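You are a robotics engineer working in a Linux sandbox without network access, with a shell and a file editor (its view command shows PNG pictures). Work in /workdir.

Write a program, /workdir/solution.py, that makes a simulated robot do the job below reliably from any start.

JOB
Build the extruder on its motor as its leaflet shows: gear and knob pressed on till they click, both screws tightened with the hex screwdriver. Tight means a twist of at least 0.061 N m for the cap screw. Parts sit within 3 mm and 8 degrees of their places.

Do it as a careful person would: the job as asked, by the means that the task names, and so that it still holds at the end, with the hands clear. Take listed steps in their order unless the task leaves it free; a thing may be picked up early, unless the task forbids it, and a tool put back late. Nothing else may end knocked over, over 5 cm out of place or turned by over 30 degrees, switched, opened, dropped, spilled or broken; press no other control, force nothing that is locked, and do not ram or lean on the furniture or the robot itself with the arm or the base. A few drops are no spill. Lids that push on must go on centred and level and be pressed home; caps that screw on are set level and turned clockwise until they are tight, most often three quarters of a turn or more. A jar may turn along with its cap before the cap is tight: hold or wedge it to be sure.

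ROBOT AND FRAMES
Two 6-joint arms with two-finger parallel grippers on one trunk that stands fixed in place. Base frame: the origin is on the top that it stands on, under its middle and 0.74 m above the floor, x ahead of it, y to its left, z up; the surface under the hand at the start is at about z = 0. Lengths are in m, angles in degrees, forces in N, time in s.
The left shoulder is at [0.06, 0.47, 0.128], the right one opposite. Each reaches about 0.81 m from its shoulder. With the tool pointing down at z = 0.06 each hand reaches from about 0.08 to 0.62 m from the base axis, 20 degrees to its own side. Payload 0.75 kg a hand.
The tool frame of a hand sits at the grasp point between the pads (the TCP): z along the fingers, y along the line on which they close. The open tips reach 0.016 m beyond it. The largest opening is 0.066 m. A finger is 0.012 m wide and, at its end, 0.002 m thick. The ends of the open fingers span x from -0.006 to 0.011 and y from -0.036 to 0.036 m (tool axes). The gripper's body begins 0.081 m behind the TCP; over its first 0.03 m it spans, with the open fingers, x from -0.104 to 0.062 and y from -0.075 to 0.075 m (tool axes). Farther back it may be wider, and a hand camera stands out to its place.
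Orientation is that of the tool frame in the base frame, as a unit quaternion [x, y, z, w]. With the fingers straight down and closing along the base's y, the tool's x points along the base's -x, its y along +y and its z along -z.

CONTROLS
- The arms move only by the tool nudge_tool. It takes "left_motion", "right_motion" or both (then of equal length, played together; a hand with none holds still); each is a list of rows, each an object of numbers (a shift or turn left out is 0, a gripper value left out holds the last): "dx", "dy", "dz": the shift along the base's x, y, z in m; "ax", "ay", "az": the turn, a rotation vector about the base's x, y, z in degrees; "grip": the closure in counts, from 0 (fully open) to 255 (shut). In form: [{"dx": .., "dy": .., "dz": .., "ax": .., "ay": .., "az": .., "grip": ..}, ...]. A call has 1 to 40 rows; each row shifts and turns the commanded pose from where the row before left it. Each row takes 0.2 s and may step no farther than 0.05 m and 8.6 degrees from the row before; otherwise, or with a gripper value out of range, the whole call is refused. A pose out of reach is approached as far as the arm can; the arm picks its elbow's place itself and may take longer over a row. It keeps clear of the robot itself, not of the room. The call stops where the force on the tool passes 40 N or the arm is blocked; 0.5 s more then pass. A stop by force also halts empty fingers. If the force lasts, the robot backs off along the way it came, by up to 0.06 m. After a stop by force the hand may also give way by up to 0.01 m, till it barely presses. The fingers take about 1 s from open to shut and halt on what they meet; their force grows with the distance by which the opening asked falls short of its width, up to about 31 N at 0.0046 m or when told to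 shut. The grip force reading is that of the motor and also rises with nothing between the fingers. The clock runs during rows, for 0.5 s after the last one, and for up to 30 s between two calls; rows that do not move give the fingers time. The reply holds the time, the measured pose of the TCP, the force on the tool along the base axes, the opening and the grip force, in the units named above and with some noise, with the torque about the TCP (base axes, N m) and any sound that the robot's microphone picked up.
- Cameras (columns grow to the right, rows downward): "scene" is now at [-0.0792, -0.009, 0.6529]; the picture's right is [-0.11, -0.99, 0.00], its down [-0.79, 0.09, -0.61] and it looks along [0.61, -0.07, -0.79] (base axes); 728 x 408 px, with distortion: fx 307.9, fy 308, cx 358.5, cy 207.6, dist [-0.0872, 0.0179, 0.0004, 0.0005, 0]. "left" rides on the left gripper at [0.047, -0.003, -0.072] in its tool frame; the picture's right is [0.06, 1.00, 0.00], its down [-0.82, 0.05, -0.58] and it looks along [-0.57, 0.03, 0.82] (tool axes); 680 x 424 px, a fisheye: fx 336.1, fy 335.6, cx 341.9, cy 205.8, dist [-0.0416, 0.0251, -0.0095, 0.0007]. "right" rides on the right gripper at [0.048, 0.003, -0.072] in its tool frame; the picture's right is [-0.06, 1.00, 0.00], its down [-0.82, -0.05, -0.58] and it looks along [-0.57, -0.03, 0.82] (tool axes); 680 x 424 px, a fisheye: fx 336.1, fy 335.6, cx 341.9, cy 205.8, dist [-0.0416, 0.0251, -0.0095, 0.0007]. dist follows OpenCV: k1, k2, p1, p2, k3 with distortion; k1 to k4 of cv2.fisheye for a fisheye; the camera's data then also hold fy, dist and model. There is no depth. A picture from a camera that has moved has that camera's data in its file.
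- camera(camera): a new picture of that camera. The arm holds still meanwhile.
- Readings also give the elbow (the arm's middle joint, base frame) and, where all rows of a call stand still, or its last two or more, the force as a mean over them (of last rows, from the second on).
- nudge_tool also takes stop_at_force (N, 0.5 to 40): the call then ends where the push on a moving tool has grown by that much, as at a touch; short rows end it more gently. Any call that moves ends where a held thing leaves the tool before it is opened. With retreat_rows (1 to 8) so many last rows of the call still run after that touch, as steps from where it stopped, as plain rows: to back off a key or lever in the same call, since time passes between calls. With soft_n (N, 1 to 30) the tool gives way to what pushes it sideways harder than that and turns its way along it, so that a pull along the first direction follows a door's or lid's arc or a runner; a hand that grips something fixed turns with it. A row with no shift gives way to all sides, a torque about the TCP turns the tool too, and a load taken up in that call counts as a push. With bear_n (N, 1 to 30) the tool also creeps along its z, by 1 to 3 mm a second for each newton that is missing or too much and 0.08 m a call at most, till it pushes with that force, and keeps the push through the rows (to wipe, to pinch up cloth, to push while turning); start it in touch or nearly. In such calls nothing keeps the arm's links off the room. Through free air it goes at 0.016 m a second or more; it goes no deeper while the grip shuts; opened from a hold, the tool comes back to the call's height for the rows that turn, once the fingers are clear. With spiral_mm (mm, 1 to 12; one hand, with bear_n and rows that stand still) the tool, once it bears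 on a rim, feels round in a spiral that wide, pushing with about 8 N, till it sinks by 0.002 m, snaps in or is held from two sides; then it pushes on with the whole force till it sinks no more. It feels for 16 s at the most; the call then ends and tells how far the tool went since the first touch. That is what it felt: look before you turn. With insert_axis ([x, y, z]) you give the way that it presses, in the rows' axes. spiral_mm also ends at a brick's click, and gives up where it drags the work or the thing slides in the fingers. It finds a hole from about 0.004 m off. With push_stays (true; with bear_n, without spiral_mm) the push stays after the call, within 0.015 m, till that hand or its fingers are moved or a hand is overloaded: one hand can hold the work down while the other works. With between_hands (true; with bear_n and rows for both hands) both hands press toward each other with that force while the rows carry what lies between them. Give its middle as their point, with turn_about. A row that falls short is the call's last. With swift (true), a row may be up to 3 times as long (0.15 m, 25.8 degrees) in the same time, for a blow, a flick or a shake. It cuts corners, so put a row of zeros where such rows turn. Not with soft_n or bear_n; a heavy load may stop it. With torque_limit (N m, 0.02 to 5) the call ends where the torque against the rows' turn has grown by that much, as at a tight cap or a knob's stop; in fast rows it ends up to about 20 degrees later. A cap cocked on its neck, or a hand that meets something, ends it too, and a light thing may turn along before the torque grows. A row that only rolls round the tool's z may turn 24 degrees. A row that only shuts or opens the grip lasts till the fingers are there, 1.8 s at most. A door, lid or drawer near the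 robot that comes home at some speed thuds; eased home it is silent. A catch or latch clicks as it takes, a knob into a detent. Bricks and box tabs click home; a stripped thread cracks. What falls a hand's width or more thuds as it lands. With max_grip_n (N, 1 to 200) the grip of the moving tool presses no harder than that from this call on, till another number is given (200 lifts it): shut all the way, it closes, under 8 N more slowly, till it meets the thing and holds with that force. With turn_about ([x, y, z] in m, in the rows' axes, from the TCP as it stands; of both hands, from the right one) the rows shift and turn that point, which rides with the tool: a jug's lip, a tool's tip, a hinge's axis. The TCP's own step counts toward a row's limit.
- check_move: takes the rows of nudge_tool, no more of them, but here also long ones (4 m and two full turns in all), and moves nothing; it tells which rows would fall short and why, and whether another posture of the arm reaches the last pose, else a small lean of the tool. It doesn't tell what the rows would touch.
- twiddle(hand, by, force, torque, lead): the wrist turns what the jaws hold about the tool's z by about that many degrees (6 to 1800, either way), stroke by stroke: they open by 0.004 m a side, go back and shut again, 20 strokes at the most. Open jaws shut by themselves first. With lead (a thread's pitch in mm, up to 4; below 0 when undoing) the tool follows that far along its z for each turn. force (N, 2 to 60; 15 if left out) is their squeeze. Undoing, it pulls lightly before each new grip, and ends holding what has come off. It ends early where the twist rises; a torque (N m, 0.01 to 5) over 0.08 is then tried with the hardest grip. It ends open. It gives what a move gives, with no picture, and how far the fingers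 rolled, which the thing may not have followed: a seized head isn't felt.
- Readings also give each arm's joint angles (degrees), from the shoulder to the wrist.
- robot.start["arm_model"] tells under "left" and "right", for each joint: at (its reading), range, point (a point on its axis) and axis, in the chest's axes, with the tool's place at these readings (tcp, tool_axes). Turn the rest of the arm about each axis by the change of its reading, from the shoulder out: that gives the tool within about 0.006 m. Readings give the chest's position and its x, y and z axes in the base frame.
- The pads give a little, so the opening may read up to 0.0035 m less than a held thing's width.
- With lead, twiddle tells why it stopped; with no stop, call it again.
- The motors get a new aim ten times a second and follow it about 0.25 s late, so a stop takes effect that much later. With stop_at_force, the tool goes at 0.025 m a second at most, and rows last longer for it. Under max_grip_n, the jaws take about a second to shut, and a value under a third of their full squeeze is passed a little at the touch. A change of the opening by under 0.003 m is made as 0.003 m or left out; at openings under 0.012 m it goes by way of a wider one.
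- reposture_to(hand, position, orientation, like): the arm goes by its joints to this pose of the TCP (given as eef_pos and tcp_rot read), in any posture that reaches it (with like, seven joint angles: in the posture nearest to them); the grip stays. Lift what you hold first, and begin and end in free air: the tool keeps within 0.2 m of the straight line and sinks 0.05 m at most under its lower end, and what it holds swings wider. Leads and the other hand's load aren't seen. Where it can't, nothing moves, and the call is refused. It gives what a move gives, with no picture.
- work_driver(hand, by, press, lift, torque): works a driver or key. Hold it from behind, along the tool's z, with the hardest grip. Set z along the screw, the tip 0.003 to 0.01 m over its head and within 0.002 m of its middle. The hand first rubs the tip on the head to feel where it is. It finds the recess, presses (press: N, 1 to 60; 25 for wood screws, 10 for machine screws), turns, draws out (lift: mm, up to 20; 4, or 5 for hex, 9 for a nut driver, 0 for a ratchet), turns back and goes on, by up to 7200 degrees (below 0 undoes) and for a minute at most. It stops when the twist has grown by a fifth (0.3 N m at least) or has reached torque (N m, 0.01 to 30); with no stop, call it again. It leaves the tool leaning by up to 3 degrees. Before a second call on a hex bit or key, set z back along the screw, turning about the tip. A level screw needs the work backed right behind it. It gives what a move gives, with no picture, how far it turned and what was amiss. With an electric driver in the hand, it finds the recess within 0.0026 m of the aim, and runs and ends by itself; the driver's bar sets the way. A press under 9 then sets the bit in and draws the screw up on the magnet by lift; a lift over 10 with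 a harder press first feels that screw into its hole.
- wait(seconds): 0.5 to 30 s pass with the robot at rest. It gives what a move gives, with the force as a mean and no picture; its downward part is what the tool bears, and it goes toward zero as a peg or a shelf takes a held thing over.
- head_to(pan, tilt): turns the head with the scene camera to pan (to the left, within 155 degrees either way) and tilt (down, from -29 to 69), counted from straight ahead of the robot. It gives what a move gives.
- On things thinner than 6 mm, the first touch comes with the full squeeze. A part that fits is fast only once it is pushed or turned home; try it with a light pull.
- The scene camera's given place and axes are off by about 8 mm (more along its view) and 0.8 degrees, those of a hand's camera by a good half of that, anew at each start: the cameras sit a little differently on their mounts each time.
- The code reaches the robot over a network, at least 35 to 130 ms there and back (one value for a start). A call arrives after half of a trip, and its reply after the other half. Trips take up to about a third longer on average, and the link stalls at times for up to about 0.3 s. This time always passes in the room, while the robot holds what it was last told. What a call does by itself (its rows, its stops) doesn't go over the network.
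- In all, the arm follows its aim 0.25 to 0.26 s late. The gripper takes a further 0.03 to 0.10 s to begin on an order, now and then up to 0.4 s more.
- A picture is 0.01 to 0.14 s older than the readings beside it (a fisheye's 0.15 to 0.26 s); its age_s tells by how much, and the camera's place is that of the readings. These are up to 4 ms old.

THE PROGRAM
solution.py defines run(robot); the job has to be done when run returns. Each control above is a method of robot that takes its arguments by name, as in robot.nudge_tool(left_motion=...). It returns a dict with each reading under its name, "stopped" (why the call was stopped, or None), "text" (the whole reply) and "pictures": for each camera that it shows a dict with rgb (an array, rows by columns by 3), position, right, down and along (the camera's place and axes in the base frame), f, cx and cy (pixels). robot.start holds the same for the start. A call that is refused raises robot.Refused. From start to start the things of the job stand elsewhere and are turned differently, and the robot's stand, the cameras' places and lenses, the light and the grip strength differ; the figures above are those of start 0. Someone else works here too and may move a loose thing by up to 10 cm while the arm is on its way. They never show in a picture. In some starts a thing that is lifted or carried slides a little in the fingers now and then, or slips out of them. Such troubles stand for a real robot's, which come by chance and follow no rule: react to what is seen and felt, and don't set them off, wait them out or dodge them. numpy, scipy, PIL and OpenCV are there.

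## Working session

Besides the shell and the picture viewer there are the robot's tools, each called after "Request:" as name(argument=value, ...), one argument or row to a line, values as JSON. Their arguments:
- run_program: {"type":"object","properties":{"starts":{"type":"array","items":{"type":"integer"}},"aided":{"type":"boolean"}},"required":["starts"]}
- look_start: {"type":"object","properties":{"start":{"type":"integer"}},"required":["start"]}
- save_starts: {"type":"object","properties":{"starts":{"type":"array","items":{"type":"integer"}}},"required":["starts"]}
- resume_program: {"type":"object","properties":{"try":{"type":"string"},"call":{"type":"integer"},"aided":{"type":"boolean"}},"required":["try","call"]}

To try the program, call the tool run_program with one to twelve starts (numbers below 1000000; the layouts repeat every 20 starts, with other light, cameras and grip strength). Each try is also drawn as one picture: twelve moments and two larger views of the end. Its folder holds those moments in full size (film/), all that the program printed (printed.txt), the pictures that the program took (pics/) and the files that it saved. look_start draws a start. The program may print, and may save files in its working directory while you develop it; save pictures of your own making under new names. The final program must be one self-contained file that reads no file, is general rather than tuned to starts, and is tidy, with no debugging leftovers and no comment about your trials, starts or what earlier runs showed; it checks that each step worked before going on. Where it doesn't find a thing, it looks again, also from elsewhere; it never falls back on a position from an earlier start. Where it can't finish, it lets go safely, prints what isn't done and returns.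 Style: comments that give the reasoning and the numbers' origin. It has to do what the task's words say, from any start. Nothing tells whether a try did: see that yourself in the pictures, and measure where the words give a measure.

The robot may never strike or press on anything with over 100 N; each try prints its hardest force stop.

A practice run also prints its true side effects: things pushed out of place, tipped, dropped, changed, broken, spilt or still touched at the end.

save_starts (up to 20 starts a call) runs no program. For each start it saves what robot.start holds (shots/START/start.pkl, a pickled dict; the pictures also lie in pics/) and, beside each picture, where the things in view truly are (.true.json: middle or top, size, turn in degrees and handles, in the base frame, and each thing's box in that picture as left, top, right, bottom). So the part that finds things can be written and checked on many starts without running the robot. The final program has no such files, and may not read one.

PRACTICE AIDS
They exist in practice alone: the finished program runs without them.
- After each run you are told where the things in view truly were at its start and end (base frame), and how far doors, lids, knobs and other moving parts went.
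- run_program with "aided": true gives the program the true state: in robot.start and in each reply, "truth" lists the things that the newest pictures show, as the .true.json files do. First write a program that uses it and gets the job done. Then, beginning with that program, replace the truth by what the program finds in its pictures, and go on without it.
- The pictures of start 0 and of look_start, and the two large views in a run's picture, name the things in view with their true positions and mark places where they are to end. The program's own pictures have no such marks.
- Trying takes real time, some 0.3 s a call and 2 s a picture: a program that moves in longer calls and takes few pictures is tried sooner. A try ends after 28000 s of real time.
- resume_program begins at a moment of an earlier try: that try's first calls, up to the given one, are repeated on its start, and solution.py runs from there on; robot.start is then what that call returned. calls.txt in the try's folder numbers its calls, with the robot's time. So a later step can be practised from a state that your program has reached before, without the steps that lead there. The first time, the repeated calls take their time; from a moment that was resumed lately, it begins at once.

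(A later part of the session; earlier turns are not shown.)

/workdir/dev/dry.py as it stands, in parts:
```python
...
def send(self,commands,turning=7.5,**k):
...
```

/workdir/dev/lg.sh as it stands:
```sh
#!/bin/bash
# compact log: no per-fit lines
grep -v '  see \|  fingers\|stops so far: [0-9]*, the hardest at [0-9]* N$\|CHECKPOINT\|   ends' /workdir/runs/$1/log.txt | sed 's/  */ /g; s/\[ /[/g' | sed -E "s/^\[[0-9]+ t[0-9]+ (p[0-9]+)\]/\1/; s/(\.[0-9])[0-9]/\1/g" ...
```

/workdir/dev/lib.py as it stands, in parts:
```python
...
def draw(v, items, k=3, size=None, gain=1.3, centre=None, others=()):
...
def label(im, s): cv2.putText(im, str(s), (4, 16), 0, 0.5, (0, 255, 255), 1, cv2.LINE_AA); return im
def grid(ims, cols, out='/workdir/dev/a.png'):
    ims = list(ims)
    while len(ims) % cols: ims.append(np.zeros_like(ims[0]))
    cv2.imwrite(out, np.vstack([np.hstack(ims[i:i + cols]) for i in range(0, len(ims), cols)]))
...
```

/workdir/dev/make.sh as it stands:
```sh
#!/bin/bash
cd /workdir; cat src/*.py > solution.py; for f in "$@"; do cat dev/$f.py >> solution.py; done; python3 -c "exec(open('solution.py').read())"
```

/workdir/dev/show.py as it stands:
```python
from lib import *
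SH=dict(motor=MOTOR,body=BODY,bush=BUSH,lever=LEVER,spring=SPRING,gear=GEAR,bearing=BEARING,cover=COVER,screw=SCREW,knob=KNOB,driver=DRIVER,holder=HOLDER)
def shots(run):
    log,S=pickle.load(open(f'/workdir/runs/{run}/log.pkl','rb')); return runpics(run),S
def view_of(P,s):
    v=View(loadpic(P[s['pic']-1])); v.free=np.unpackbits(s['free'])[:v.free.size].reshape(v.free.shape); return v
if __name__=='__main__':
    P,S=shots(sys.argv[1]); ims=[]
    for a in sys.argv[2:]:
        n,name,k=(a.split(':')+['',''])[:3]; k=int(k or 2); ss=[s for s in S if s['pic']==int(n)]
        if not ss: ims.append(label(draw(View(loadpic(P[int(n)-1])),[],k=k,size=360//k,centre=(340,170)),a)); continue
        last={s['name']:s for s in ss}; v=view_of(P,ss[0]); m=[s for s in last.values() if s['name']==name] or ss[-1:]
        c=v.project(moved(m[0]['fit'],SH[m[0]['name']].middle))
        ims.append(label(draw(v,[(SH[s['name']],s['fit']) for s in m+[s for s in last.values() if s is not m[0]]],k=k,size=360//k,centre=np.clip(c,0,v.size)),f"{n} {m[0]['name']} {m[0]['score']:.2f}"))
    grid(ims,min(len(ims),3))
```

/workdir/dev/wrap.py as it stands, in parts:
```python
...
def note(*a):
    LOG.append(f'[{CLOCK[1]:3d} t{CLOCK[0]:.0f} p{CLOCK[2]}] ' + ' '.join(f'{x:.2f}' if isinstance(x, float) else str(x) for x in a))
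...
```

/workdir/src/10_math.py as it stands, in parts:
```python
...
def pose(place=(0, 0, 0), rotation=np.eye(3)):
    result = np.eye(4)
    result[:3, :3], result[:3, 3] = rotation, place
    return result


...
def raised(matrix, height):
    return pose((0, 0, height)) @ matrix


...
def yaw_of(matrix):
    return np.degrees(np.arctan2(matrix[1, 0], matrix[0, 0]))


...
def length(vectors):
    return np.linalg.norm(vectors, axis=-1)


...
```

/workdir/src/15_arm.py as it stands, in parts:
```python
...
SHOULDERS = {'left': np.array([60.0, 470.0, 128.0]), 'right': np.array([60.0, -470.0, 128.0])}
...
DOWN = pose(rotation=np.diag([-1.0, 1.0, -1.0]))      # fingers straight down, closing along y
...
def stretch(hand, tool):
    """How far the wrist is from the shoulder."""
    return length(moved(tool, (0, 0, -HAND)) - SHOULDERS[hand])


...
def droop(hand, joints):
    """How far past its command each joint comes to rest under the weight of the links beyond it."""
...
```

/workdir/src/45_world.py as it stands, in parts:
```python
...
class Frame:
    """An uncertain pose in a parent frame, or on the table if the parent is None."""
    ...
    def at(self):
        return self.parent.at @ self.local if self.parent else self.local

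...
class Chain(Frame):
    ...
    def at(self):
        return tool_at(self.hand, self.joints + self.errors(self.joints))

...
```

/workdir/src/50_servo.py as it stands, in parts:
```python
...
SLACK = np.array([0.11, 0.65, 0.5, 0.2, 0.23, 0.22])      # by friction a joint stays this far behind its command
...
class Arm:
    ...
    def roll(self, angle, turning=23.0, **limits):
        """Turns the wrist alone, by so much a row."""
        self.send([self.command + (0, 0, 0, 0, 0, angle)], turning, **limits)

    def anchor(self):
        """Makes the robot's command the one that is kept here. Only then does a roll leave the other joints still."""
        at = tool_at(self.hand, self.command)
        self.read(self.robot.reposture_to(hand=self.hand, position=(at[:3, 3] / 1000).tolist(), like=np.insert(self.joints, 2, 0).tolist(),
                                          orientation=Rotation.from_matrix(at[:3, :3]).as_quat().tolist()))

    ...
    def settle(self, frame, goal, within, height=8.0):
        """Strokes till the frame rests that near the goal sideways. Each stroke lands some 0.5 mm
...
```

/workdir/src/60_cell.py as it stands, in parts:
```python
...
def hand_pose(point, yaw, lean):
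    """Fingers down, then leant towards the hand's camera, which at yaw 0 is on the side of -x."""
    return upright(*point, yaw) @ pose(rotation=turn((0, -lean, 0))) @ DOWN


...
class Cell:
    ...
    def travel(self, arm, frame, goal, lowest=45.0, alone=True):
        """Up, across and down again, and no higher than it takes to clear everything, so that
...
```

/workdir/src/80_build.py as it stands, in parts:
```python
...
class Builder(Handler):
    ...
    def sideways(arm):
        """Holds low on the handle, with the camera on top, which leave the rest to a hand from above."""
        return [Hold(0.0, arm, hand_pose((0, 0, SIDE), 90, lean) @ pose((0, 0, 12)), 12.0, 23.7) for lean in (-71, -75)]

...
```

View /workdir/dev/a.png

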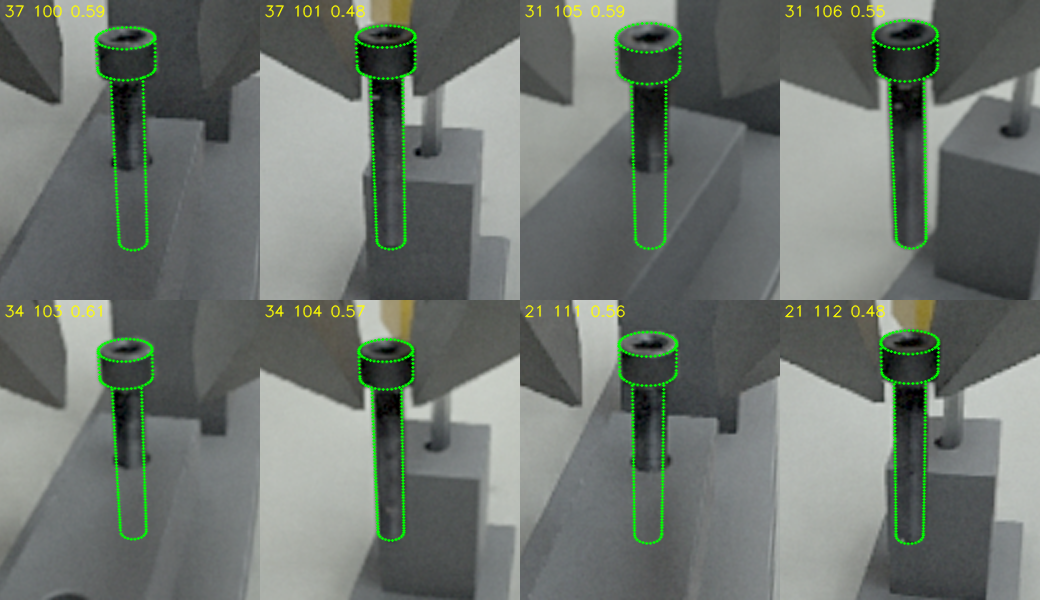

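```bash
cd /workdir/dev; cat > t1.py <<'E'
from show import *
ims=[]
for run,name,ns,k in (('033_start23','spring',(43,44,45,46),2),('033_start34','spring',(48,49,50,51),2),('033_start23','cover',(89,90,91,92),1),('033_start34','lever',(35,36,37,38),1)):
    P,S=shots(run)
    for n in ns:
        ss=[s for s in S if s['pic']==n and s['name']==name]
        if not ss: ims.append(np.zeros((240,240,3),np.uint8)); continue
        v=view_of(P,ss[0]); im=draw(v,[(SH[name],ss[0]['fit'])],k=2,size=120 if k==2 else 300,centre=(340,165) if k==2 else (340,130),gain=1.3)
        ims.append(label(cv2.resize(im,(240,240),interpolation=cv2.INTER_AREA),f"{run[-2:]} {n} {ss[0]['score']:.2f} {ss[0]['held']}"))
grid(ims,4)
E
python3 t1.py
```

```text
(no output)
```

View /workdir/dev/a.png

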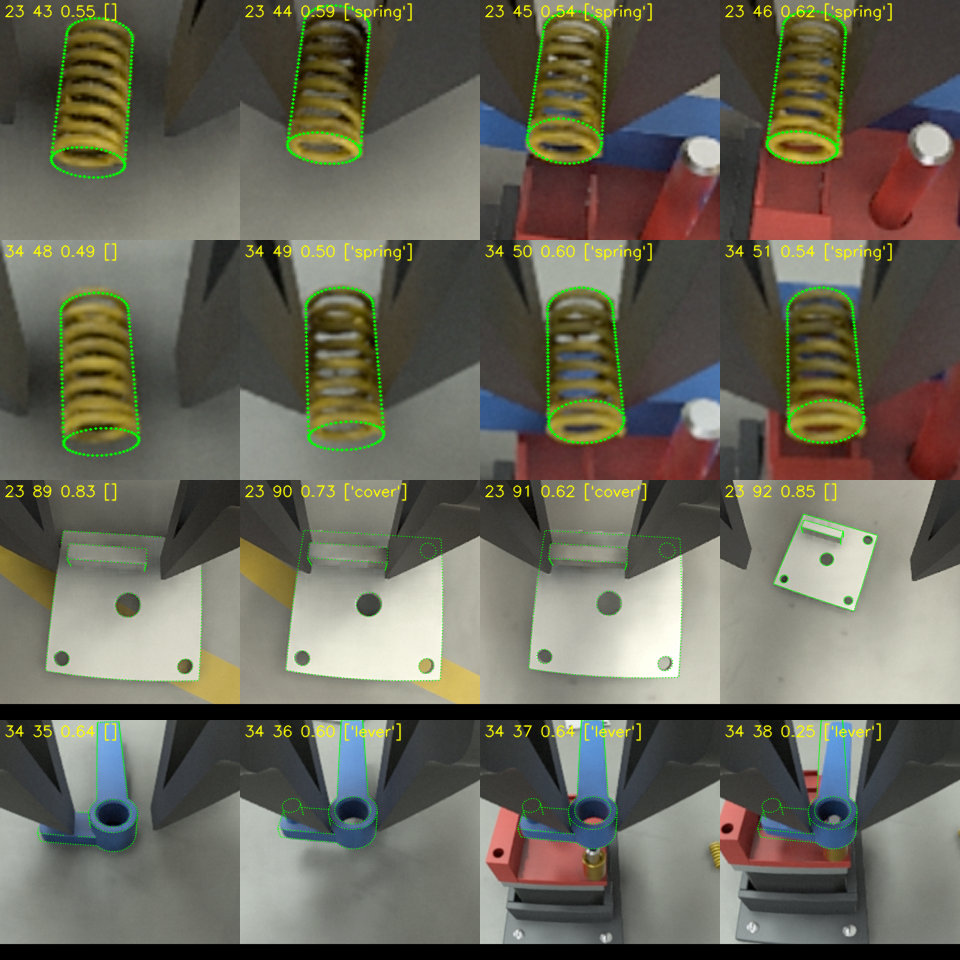

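```bash
cd /workdir; cat > dev/exp8.py <<'E'

def HOOK(b):
    rng=np.random.default_rng(1)
    for arm,spot in ((b.arms[0],(267,-100)),(b.arms[0],(316,-7)),(b.arms[1],(316,47))):
        tip=Frame(b.world,arm.tool,pose((0,0,89)),np.zeros(6))
        away=np.array(spot)-SHOULDERS[arm.hand][:2]
        goal=hand_pose((*spot,97),np.degrees(np.arctan2(away[1],away[0])),0)
        b.travel(arm,tip,raised(goal,12)); arm.anchor(); arm.roll(-145-arm.command[5])
        def rec(s): note(s,(tip.at-goal)[:3,3],'res',(arm.joints-arm.command-droop(arm.hand,arm.joints))[:5],arm.way[:5],arm.force[2])
        def shift(change,rows=2):
            way=np.where(np.abs(change)>0.01,np.sign(change),arm.way)
            start=arm.command+(way-arm.way)*SLACK; arm.way=way
            arm.send([start+change*(i+1)/rows for i in range(rows)])
        def dip(z):
            r=length((tip.at[:3,3]-SHOULDERS[arm.hand])[:2])
            shift(np.degrees((tip.at[2,3]-goal[2,3]-z)/r)*np.eye(6)[1],3)
        def relax():
            keep=np.eye(6)[1]; arm.send([arm.command-arm.way*SLACK*(1-keep)]); arm.way=arm.way*keep
        g=lambda: pose(goal[:3,3],tip.at[:3,:3])
        note('POS',spot,stretch(arm.hand,arm.tool.at))
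        for k in range(3):
            arm.settle(tip,pose(goal[:3,3],hand_pose((0,0,0),yaw_of(tip.at@DOWN),0)[:3,:3]),0.45,5); rec('settled')
            if k: relax(); rec('relaxed')
            for n in range(2):
                dip(-5); rec(' dip-5')
                arm.roll(163-arm.command[5],12,torque_limit=0.06); rec(' rolled')
                dip(12); rec(' up12')
                arm.roll(-145-arm.command[5]); rec(' back')
                dip(0); rec(' dip0')
        for k in range(10):
            want=rng.normal(size=2)*1.0; at=tip.at[:3,3]
            shift(arm.sideways(tip,want)); got=tip.at[:3,3]-at
            relax(); note('side',want,got,tip.at[:3,3]-at)
E
dev/make.sh wrap exp8
```

```text
(no output)
```

Request:
run_program(
  starts=[25,20],
)

```text
start 25: the program ran to its end; ended at 407 s after 217 calls; force stops 0; side effects: none; picture: runs/034_start25/film.png
truly, at the start (base frame, m): extruder body middle [0.414, -0.122, 0.011], turned -161.0 degrees; pivot bush middle [0.336, 0.194, 0.008], turned 156.0 degrees; tension lever middle [0.207, 0.241, 0.007], turned 134.0 degrees; idler bearing middle [0.378, 0.144, 0.004], turned 22.0 degrees; extruder cover middle [0.35, 0.065, 0.007], turned -163.0 degrees; pressure spring middle [0.246, -0.211, 0.005], turned 21.0 degrees; cap screw middle [0.395, -0.2, 0.022], turned 90.0 degrees; cap screw middle [0.395, -0.234, 0.022], turned 90.0 degrees; drive gear middle [0.525, -0.276, 0.007], turned -105.0 degrees; feed knob middle [0.144, -0.06, 0.007], turned -67.0 degrees; hex screwdriver middle [0.393, -0.281, 0.076], turned -90.0 degrees; extruder leaflet middle [0.569, 0.098, 0.133], turned -90.0 degrees; spring rest middle [0.295, -0.27, 0.003], turned -90.0 degrees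; spent cartridge middle [0.342, 0.335, 0.028], turned -78.0 degrees; new cartridge middle [0.311, 0.433, 0.028], turned -155.0 degrees; fan hood middle [0.44, 0.43, 0.02], turned -96.0 degrees
truly, at the end (base frame, m): extruder body middle [0.414, -0.122, 0.011], turned -161.0 degrees; pivot bush middle [0.336, 0.194, 0.008], turned 156.0 degrees; tension lever middle [0.207, 0.241, 0.007], turned 134.0 degrees; idler bearing middle [0.378, 0.144, 0.004], turned 22.0 degrees; extruder cover middle [0.35, 0.065, 0.007], turned -163.0 degrees; pressure spring middle [0.246, -0.211, 0.005], turned 21.0 degrees; cap screw middle [0.395, -0.2, 0.022], turned 90.0 degrees; cap screw middle [0.395, -0.234, 0.022], turned 90.0 degrees; drive gear middle [0.525, -0.276, 0.007], turned -105.0 degrees; feed knob middle [0.144, -0.06, 0.007], turned -67.0 degrees; extruder leaflet middle [0.569, 0.098, 0.133], turned -90.0 degrees; hex screwdriver middle [0.393, -0.281, 0.076], turned -90.0 degrees; spring rest middle [0.295, -0.27, 0.003], turned -90.0 degrees; spent cartridge middle [0.342, 0.335, 0.028], turned -78.0 degrees; new cartridge middle [0.311, 0.433, 0.028], turned -155.0 degrees; fan hood middle [0.44, 0.43, 0.02], turned -96.0 degrees
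sim 407 s, 217 calls, 0 pictures, cpu 2 s

start 20: the program ran to its end; ended at 395 s after 211 calls; force stops 0; side effects: none; picture: runs/034_start20/film.png
truly, at the start (base frame, m): extruder body middle [0.194, 0.198, 0.011], turned 122.0 degrees; pivot bush middle [0.176, -0.125, 0.008], turned -98.0 degrees; tension lever middle [0.178, -0.06, 0.007], turned 172.0 degrees; idler bearing middle [0.347, -0.175, 0.004], turned 35.0 degrees; extruder cover middle [0.258, 0.056, 0.007], turned -93.0 degrees; pressure spring middle [0.293, -0.184, 0.005], turned 12.0 degrees; cap screw middle [0.345, -0.25, 0.022], turned 90.0 degrees; cap screw middle [0.345, -0.284, 0.022], turned 90.0 degrees; drive gear middle [0.194, 0.001, 0.007], turned -158.0 degrees; feed knob middle [0.307, -0.401, 0.007], turned 174.0 degrees; hex screwdriver middle [0.343, -0.331, 0.076], turned -90.0 degrees; extruder leaflet middle [0.508, 0.002, 0.133], turned -94.0 degrees; spent cartridge middle [0.292, 0.285, 0.028], turned -78.0 degrees; spring rest middle [0.245, -0.32, 0.003], turned -90.0 degrees; fan hood middle [0.39, 0.38, 0.02], turned -96.0 degrees; new cartridge middle [0.261, 0.383, 0.028], turned -155.0 degrees
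truly, at the end (base frame, m): extruder body middle [0.194, 0.198, 0.011], turned 122.0 degrees; pivot bush middle [0.176, -0.125, 0.008], turned -98.0 degrees; tension lever middle [0.178, -0.06, 0.007], turned 172.0 degrees; idler bearing middle [0.347, -0.175, 0.004], turned 35.0 degrees; extruder cover middle [0.258, 0.056, 0.007], turned -93.0 degrees; pressure spring middle [0.293, -0.184, 0.005], turned 12.0 degrees; cap screw middle [0.345, -0.25, 0.022], turned 90.0 degrees; cap screw middle [0.345, -0.284, 0.022], turned 90.0 degrees; drive gear middle [0.194, 0.001, 0.007], turned -158.0 degrees; feed knob middle [0.307, -0.401, 0.007], turned 174.0 degrees; extruder leaflet middle [0.508, 0.002, 0.133], turned -94.0 degrees; hex screwdriver middle [0.343, -0.331, 0.076], turned -90.0 degrees; spent cartridge middle [0.292, 0.285, 0.028], turned -78.0 degrees; spring rest middle [0.245, -0.32, 0.003], turned -90.0 degrees; new cartridge middle [0.261, 0.383, 0.028], turned -155.0 degrees; fan hood middle [0.39, 0.38, 0.02], turned -96.0 degrees
sim 395 s, 211 calls, 0 pictures, cpu 2 s
```

```bash
cd /workdir; dev/lg.sh 034_start25 100 | grep -v "settled [0-9]" | sed 's/^p0 //; s/ res//' | awk '/POS/{n=0} {n++} n<=1 || (n>=2&&n<=7) || (n>=13&&n<=24) || /side/' | sed -E 's/\] \[[-0-9. ]*\] (-?[0-9.]+)$/] \1/' | paste -sd'|' | sed 's/|POS/\nPOS/g; s/|side/\nside/'
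```

```text
POS (267, -100) 500.1|settled [0.1 -0.0 -0.3 ] [-0.1 -0.8 -0.2 -0.2 -0.0] 2.3|dip-5 [-0.6 -0.3 -5.4 ] [-0.1 -0.7 -0.1 -0.0 -0.0] 0.7|rolled [-2.9 -0.3 -9.1] [0.0 -0.3 -0.1 -0.0 0.0] -1.5|up12 [-1.9 1.9 14.3] [0.0 0.6 -0.0 0.1 -0.1] 2.4|back [-2.4 -0.0 14.9] [0.0 0.5 -0.0 0.0 0.1] -1.1|dip0 [-1.7 0.7 -1. ] [0.0 -0.6 -0.0 -0.0 -0.2] -1.1|settled [-0.0 -0.5 0.3 ] [0.0 -0.9 -0.1 -0.3 -0.1] 1.6|relaxed [-0.5 -1.4 -0.8 ] [0.0 -0.7 0.3 -0.0 -0.0] -2.1|dip-5 [-0.5 -0.3 -3.1 ] [0.0 -0.8 0.0 0.0 -0.0] 0.3|rolled [-0.5 -0.8 -5.4] [0.1 -0.4 0.0 -0.1 0.0] 0.9|up12 [-0.1 0.4 12.8] [0.1 0.7 0.0 -0.0 0.0] -1.1|back [0.7 0.7 15.1] [0.1 0.4 0.0 -0.1 -0.1] -0.1|dip0 [0.6 0.0 -1.3 ] [0.0 -0.6 -0.0 -0.1 -0.1] -0.6|dip-5 [0.5 0.1 -5.6] [0.0 -0.5 0.0 -0.1 -0.2] -1.1|rolled [-1.1 -0.3 -7.3] [0.1 -0.3 0.0 0.0 -0.0] -0.3|up12 [0.2 1.5 13.6] [0.1 0.8 -0.0 -0.0 -0.1] -1.2|back [2.1 0.6 15.2] [-0.0 0.6 -0.0 -0.0 -0.1] 1.8|dip0 [1.3 -0.0 0.1 ] [-0.0 -0.8 0.1 0.0 -0.3] 0.3
side [0.3 0.8] [0.5 0.9 -0.4 ] [0.5 0.9 -0.4 ]|side [0.3 -1.3 ] [-0.4 -1.4 -0.1 ] [-0.6 -1.6 -0.1 ]|side [0.9 0.4] [0.6 0.5 -0.1 ] [0.9 0.7 -0.2 ]|side [-0.5 0.5] [0.3 0.1 0.1] [0.4 0.7 0.1 ]|side [0.3 0.2] [-0. 0.3 0.1] [-0. 0.3 0.1]|side [0.0 0.5] [0.1 0.1 -0.1] [0. 0.3 -0.7]|side [-0.7 -0.1] [-0.6 -0.3 0. ] [-1.5 -0.0 0.2 ]|side [-0.4 0.6 ] [-0.3 0.5 -0.4] [-0.1 0.6 -0.5]|side [0.0 -0.2] [-0.1 -1.1 0. ] [-0.0 -1.1 0. ]|side [-0.7 -0.2] [-0.9 0.8 -0.6 ] [-1.0 0.8 -0.6 ]
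POS (316, -7) 594.0|settled [-0.1 0.1 -0.4 ] [-0.2 0.8 -0.2 0.0 -0.1 ] 3.3|dip-5 [-1.8 -2.0 -3.8 ] [-0.0 -0.7 -0.0 -0.0 0.2] -3.5|rolled [-3.0 -0.7 -6.3] [0.0 -0.2 -0.3 -0. 0.3] 2.1|up12 [-2.5 -0.1 12.2] [0. 0.3 0.9 0.0 -0.5] 3.7|back [-2.9 0.1 18.7] [0.0 0.1 -0.0 0.0 0.2 ] 1.3|dip0 [-2.5 0.6 -2.2 ] [0.0 -0.9 -0. 0. -0.1] -1.3|settled [0.4 -0.0 0.7 ] [0.0 1.0 -0.8 -0.2 0.2] 3.5|relaxed [0.0 -0.5 0.7 ] [0.1 1.0 -0.4 -0.0 0.2] -0.2|dip-5 [-1.1 -1.4 -2.7 ] [0.0 -0.6 -0.0 0.1 0.1] -2.3|rolled [-0.5 -1.5 -3.1 ] [0.1 -0.5 -0.2 -0.0 0.3 ] 0.1|up12 [-0.1 -0.7 9.9] [0.1 1.2 -0.6 -0.0 0.5] -1.9|back [0.1 -0.0 11.1] [0.1 0.8 -0.0 -0.0 0. ] 2.9|dip0 [-0.2 -0.7 1.8 ] [0.1 -0.7 -0.0 -0.0 0.0] -2.1|dip-5 [-0.1 -0.0 -5.9 ] [0.1 -0.4 -0.4 0.1 0.1 ] -3.5|rolled [-0.8 -1.9 -12.0] [0.1 -0.2 0.5 0. -0.2] -2.5|up12 [-0.1 -0.3 16.6] [0.1 1.1 -0.5 -0.0 0.4] 1.6|back [-0.5 -0.5 20.3] [0.1 0.4 -0.0 0.1 0.1] -3.1|dip0 [-0.4 -1.0 0.6 ] [0.1 -1.1 0.3 0.0 -0.2] 0.4|side [0.0 -0.2] [-0.6 -0.9 -1.9 ] [-0.1 0. -2.3 ]|side [1.2 1.0] [2. 3.0 -1.7 ] [1.1 2.1 -3.7 ]|side [-2.7 -1.8] [-1.5 -3.2 -3.8] [-2.1 -4.1 -3.7]|side [-0.1 -0.4] [-0.4 -0.4 0.2 ] [-0.6 -0.9 0.9]|side [0.2 0.2] [1.7 2.5 0.9] [0.7 0.9 -3.3]|side [2.1 -1.1] [0.6 -0.5 2.1 ] [0.7 -0.5 2.3 ]|side [-0.3 2.0] [0.9 2.5 6.0] [1.2 3.1 5.7]|side [0.6 0.6] [0.2 0.6 -2.8] [0.4 0.8 -2.8 ]|side [-0.5 -1.6] [-1.5 -2.5 -1.3] [-1.6 -3.5 -0.0]|side [0.1 0.1] [0.6 1.1 2.1] [0.3 0.9 -1.6 ]
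POS (316, 47) 564.1|settled [0.3 0.0 0.7 ] [-0.1 1.1 -1.2 -0.2 0.8] 2.4|dip-5 [0.8 2.1 -7.8] [-0.1 -0.3 -0.3 0.0 0.2] -3.4|rolled [1.4 3.0 -9.3] [0.0 -0.3 -0.0 -0.0 0.1] -0.8|up12 [2.6 1.3 13.9] [0.0 0.7 -0.0 0.0 -0.0] 1.5|back [2.3 1.4 15.8] [-0.0 0.5 -0.0 0.1 0. ] 1.4|dip0 [2.0 1.4 0.3 ] [0.0 -0.9 0.1 0.0 -0.2] -0.3|settled [-0.2 -0.3 -0.6 ] [-0.2 0.9 -0.7 0.0 0.5] 2.7|relaxed [-0.2 -0.5 0. ] [-0.2 0.5 0.2 0.2 -0.1] -0.2|dip-5 [-0.5 -0.0 -4.2 ] [-0.1 -0.6 0.0 0.1 0.1] -3.2|rolled [-0.7 -0.3 -5.4] [-0.1 -0.4 -0.1 0. 0.3 ] -1.1|up12 [0.3 -2.2 12.2] [-0.0 0.7 -0.0 -0.0 -0.0] 1.2|back [0.0 -1.5 14.6] [-0.1 0.4 0.1 0.0 -0.0] 1.1|dip0 [-0.7 -0.1 -1.9 ] [-0.0 -0.6 0.1 -0.0 0.1] -3.2|dip-5 [-0.9 -0.3 -4.1 ] [-0.0 -0.7 0.0 -0.0 0.1] -1.4|rolled [-0.0 -0.5 -6.6] [-0.0 -0.3 -0.1 0. 0.1] -1.5|up12 [0.8 -2.1 13.0] [-0.1 1.0 -0.4 0.0 0.2] -0.3|back [0.6 -2.0 16.2] [-0.1 0.4 -0.0 0.1 -0.0] 1.9|dip0 [0.2 -1.2 0.5 ] [-0.1 -1.0 0.1 0.0 -0.1] -0.4|side [-1.2 -0.6] [-1.1 1.1 -0.8 ] [-1.2 1.1 -0.9 ]|side [-0.0 -0.9] [0.2 -2.2 -0.7 ] [0.1 -2.1 -0.8 ]|side [-0.1 0.1] [0. 0. 0.] [-0.5 1.1 -0.9 ]|side [0.0 -0.5] [0.3 -1.0 -0.3 ] [0.5 -1.6 -0.4 ]|side [0.5 0.8] [0.1 0.6 -0.2 ] [0.1 0.6 -0.3 ]|side [0.3 -0.8] [0.6 -1.0 -0.2 ] [0.7 -1.2 -0.6 ]|side [0.7 -0.5 ] [0.5 -0.6 -0.2 ] [-0.1 0.7 -0.6 ]|side [0.8 -1.0] [0.3 -0.3 0. ] [0.4 -0.3 0.1 ]|side [0.9 -0.0] [1.6 -0.2 1.8 ] [2.0 -1.0 1.5 ]|side [-1.2 -0.3] [-0.9 0.8 -0.1 ] [-1.6 1.9 0.1 ]
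```

```bash
cd /workdir; cat dev/held.py; cat dev/ed.py; cat src/20_shape.py | sed -n 95,147p; sed -n 30,93p src/10_math.py | grep "^def \|\"\"\""
```

```text
# re-runs measure_load on recorded pictures: held.py part run [run...]
from show import *
class R: pass
def fresh():
    r=R(); r.start=pickle.load(open('../shots/0/start.pkl','rb')); return Builder(r)
def sequences(run,name):
    P,S=shots(run); seqs=[]; last=-9
    for s in S:
        if s['name']==name and name in s['held'] and s['tips'] and s['pic']!=last:
            if not seqs or any(last<t['pic']<s['pic'] and name not in t['held'] for t in S): seqs.append([])
            seqs[-1].append(s); last=s['pic']
    return P,seqs
def replay(P,seq,name,step=None,ims=None,every=None):
    b=fresh(); arm=b.arms[0]; part=b.screws[0] if name=='screw' else getattr(b,name)
    s=seq[0]; local=inverse(s['tips'][0])@s['before']
    depth,width={'screw':(4.5,7.7),'driver':(12,23.7)}.get(name) or (part.holds[0][1],part.holds[0][3])
    pinch=pose((0,0,-depth))
    arm.grip.put(arm.tips,pinch,(0.6,0.25,0.5,0.5,1.2,0.5)); part.put(arm.grip,inverse(pinch)@local,np.zeros(6))
    arm.load,arm.held,part.merit,part.known=part,width,np.inf,True
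    arm.camera.put(None,s['camera'],np.zeros(6)); arm.tips.put(arm.camera,s['tips'][0],(.3,.3,.4,.2,.2,.2))
    for i,s in enumerate(seq[:every]):
        arm.camera.local=s['camera']; v=view_of(P,s); v.camera=arm.camera
        if not s['tips'] : continue
        # the recorded mask is the lens only; that is what measure_load uses
        for t in b.things:
            if t is not part:
                t.known=t.name in s['all'] and t.name!=name
                if t.known: t.put(None,s['camera']@s['all'][t.name],np.zeros(6))
        if i: arm.grip.loosen((0.3,0.05,0.3,0.1,0.7,0.1))
        t0=time.process_time(); ok=(step or b.measure_load.__func__)(b,v,arm)
        print(f"  p{s['pic']} {ok} merit {part.merit:.2f} grip",twist_of(arm.grip.local),f'{time.process_time()-t0:.1f}s')
        if ims is not None:
            at=inverse(s['camera'])@part.at
            ims.append(label(draw(v,[(part.shape,at)],k=1 if name=='driver' else 2,size=300 if name=='driver' else 130,centre=v.project(moved(at,part.shape.middle))),s['pic']))
if __name__=='__main__':
    VERBOSE[0]=1; ims=[]
    for run in sys.argv[2:]:
        run,_,n=run.partition(':')
        P,seqs=sequences(run,sys.argv[1])
        for seq in seqs: print(run); replay(P,seq,sys.argv[1],ims=ims,every=int(n or 3))
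    grid(ims,min(len(ims),6))
def sub(p,a,b):
    p='/workdir/src/'+[f for f in __import__('os').listdir('/workdir/src') if f.startswith(p)][0]
    s=open(p).read(); assert s.count(a)==1,(p,s.count(a),a); open(p,'w').write(s.replace(a,b))
def cut(p,a,z,b):
    """replace from a up to (not including) z"""
    p='/workdir/src/'+[f for f in __import__('os').listdir('/workdir/src') if f.startswith(p)][0]
    s=open(p).read(); assert s.count(a)==1,(p,s.count(a),a); i=s.index(a); j=s.index(z,i+1) if z else len(s); open(p,'w').write(s[:i]+b+s[j:])
    angles = np.arange(count) * 2 * np.pi / count
    return np.c_[radius * np.cos(angles), radius * np.sin(angles), np.full(count, float(z))]


def line(start, end, spacing, one=np.zeros(3), other=np.zeros(3)):
    """Points along an edge, with its direction and the normals of the two faces that meet in it."""
    start, end = np.array(start, float), np.array(end, float)
    count = max(1, int(length(end - start) / spacing))
    points = start + (np.arange(count)[:, None] + 0.5) / count * (end - start)
    return (points, *(np.tile(v, (count, 1)) for v in (unit(end - start), one, other)))


def circle(x, y, radius, z, spacing, face=0):
    out = polygon(max(16, int(2 * np.pi * radius / spacing)), 1.0, 0.0)
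    return ([x, y, z] + radius * out, np.cross([0, 0, 1], out), out * abs(face), np.tile([0.0, 0.0, face], (len(out), 1)))


class Shape:
    """A rigid thing made of solids, with rings (x, y, radius, z) and lines marked on it."""

    def __init__(self, solids=(), rings=(), lines=(), spacing=1.2):
        self.solids, self.spacing = list(solids), spacing
        parts = []
        for solid in self.solids:
            for edge in solid.edges(spacing) * (not solid.plain):
                # Where two solids are flush or run into each other there is no edge to see.
                points, _, one, other = edge
                beside = points + 0.15 * unit(np.array([one + other, one - 0.5 * other, other - 0.5 * one]))
                real = np.all([np.ones(beside.shape[:2])] + [s.distance(beside) > 0 for s in self.solids if s is not solid], (0, 1))
                parts.append([column[real] for column in edge])
        parts += [circle(*ring, spacing) for ring in rings] + [line(a, b, spacing) for a, b in lines]
        self.points, self.along, self.one, self.other = (np.concatenate(c) for c in zip(np.zeros((4, 0, 3)), *parts))
        self.corners = np.concatenate([self.points[::20]] + [solid.corners for solid in self.solids])
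        self.middle = (self.corners.min(0) + self.corners.max(0)) / 2
        self.radius, self.thickness = length(self.corners - self.middle).max(), np.ptp(self.corners, axis=0).min()

    def distance(self, points):
        return np.min([solid.distance(points) for solid in self.solids], axis=0)

    def hides(self, points, eye, margin=-0.05):
        """Which of the points have one of the solids between them and the eye."""
        hidden = np.zeros(len(points), bool)
        for solid in self.solids:
            hidden |= solid.hides(points, eye - points, margin)
        return hidden

    def edges(self, eye):
        """Edge points, their directions, whether each is seen from the eye, and whether it is a fold
        between two faces in view, which has less contrast than an outline."""
        sides = [side for s in self.solids if not s.plain for side in s.sides(eye, self.spacing)]
        points, along, one, other = (np.concatenate(c) for c in zip((self.points, self.along, self.one, self.other), *sides))
        one, other = np.sum((eye - points) * one, 1), np.sum((eye - points) * other, 1)
        return points, along, (np.maximum(one, other) >= 0) & ~self.hides(points, eye), (one > 0) & (other > 0)
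def turn_of(matrix):
def pose(place=(0, 0, 0), rotation=np.eye(3)):
def upright(x, y, z=0.0, yaw=0.0):
def twist(six):
    """Pose of a shift and a rotation vector."""
def twist_of(matrix):
def inverse(matrix):
def carried(matrix):
    """Takes a small shift and turn (six numbers) from a pose's own axes into its parent's."""
def between(start, end, share):
def raised(matrix, height):
def moved(matrix, points):
def yaw_of(matrix):
def tilt_of(matrix):
def wrapped(angle, period=360.0):
def length(vectors):
def unit(vectors):
```

```bash
cd /workdir; ls; ls src dev; wc -l src/*; cat dev/make.sh
```

```text
dev
pics
runs
shots
solution.py
src
start0
dev:
70_old.py
a.png
a1.png
a2.png
aid.py
an1.py
b.png
ba0.py
ba1.py
base.py
bundle.py
c.png
cam.py
cleartest.py
col.py
droop.py
droop2.py
droop3.py
dry.py
dyn.py
dyn2.py
ed.py
exp1.py
exp2.py
exp3.py
exp4.py
exp5.py
exp6.py
exp7.py
exp8.py
fing.py
fing2.py
fing3.py
fing4.py
gn.py
h1.py
h2.py
held.py
hold.pkl
hold.py
hold2.py
kin0.pkl
kin0.py
kin1.py
kin2.py
kin3.py
kin4.pkl
kin4.py
kin5.py
kin6.py
kin7.pkl
kin7.py
kin8.py
lay.py
lay2.py
lg.sh
lib.py
m0.png
m12.png
m18.png
m6.png
make.sh
masks.py
mont.py
mot.py
n1.py
off.py
p2.py
parts.py
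pick.py
plantest.py
r1.txt
r2.txt
raw.py
raw2.py
raw3.py
raws.py
refit.py
refit2.py
res.py
show.py
src_old
st.py
state.py
t1.py
t2.py
t3.py
t4.py
t5.py
t6.py
t7.py
tr.py
wrap.py
z1.py
zoom.py

src:
10_math.py
15_arm.py
20_shape.py
30_view.py
40_parts.py
45_world.py
50_servo.py
55_chart.py
60_cell.py
65_kit.py
70_handle.py
80_build.py
    93 src/10_math.py
    72 src/15_arm.py
   147 src/20_shape.py
   235 src/30_view.py
    87 src/40_parts.py
   107 src/45_world.py
   193 src/50_servo.py
    73 src/55_chart.py
   237 src/60_cell.py
   205 src/65_kit.py
   271 src/70_handle.py
   320 src/80_build.py
  2040 total
#!/bin/bash
cd /workdir; cat src/*.py > solution.py; for f in "$@"; do cat dev/$f.py >> solution.py; done; python3 -c "exec(open('solution.py').read())"
```

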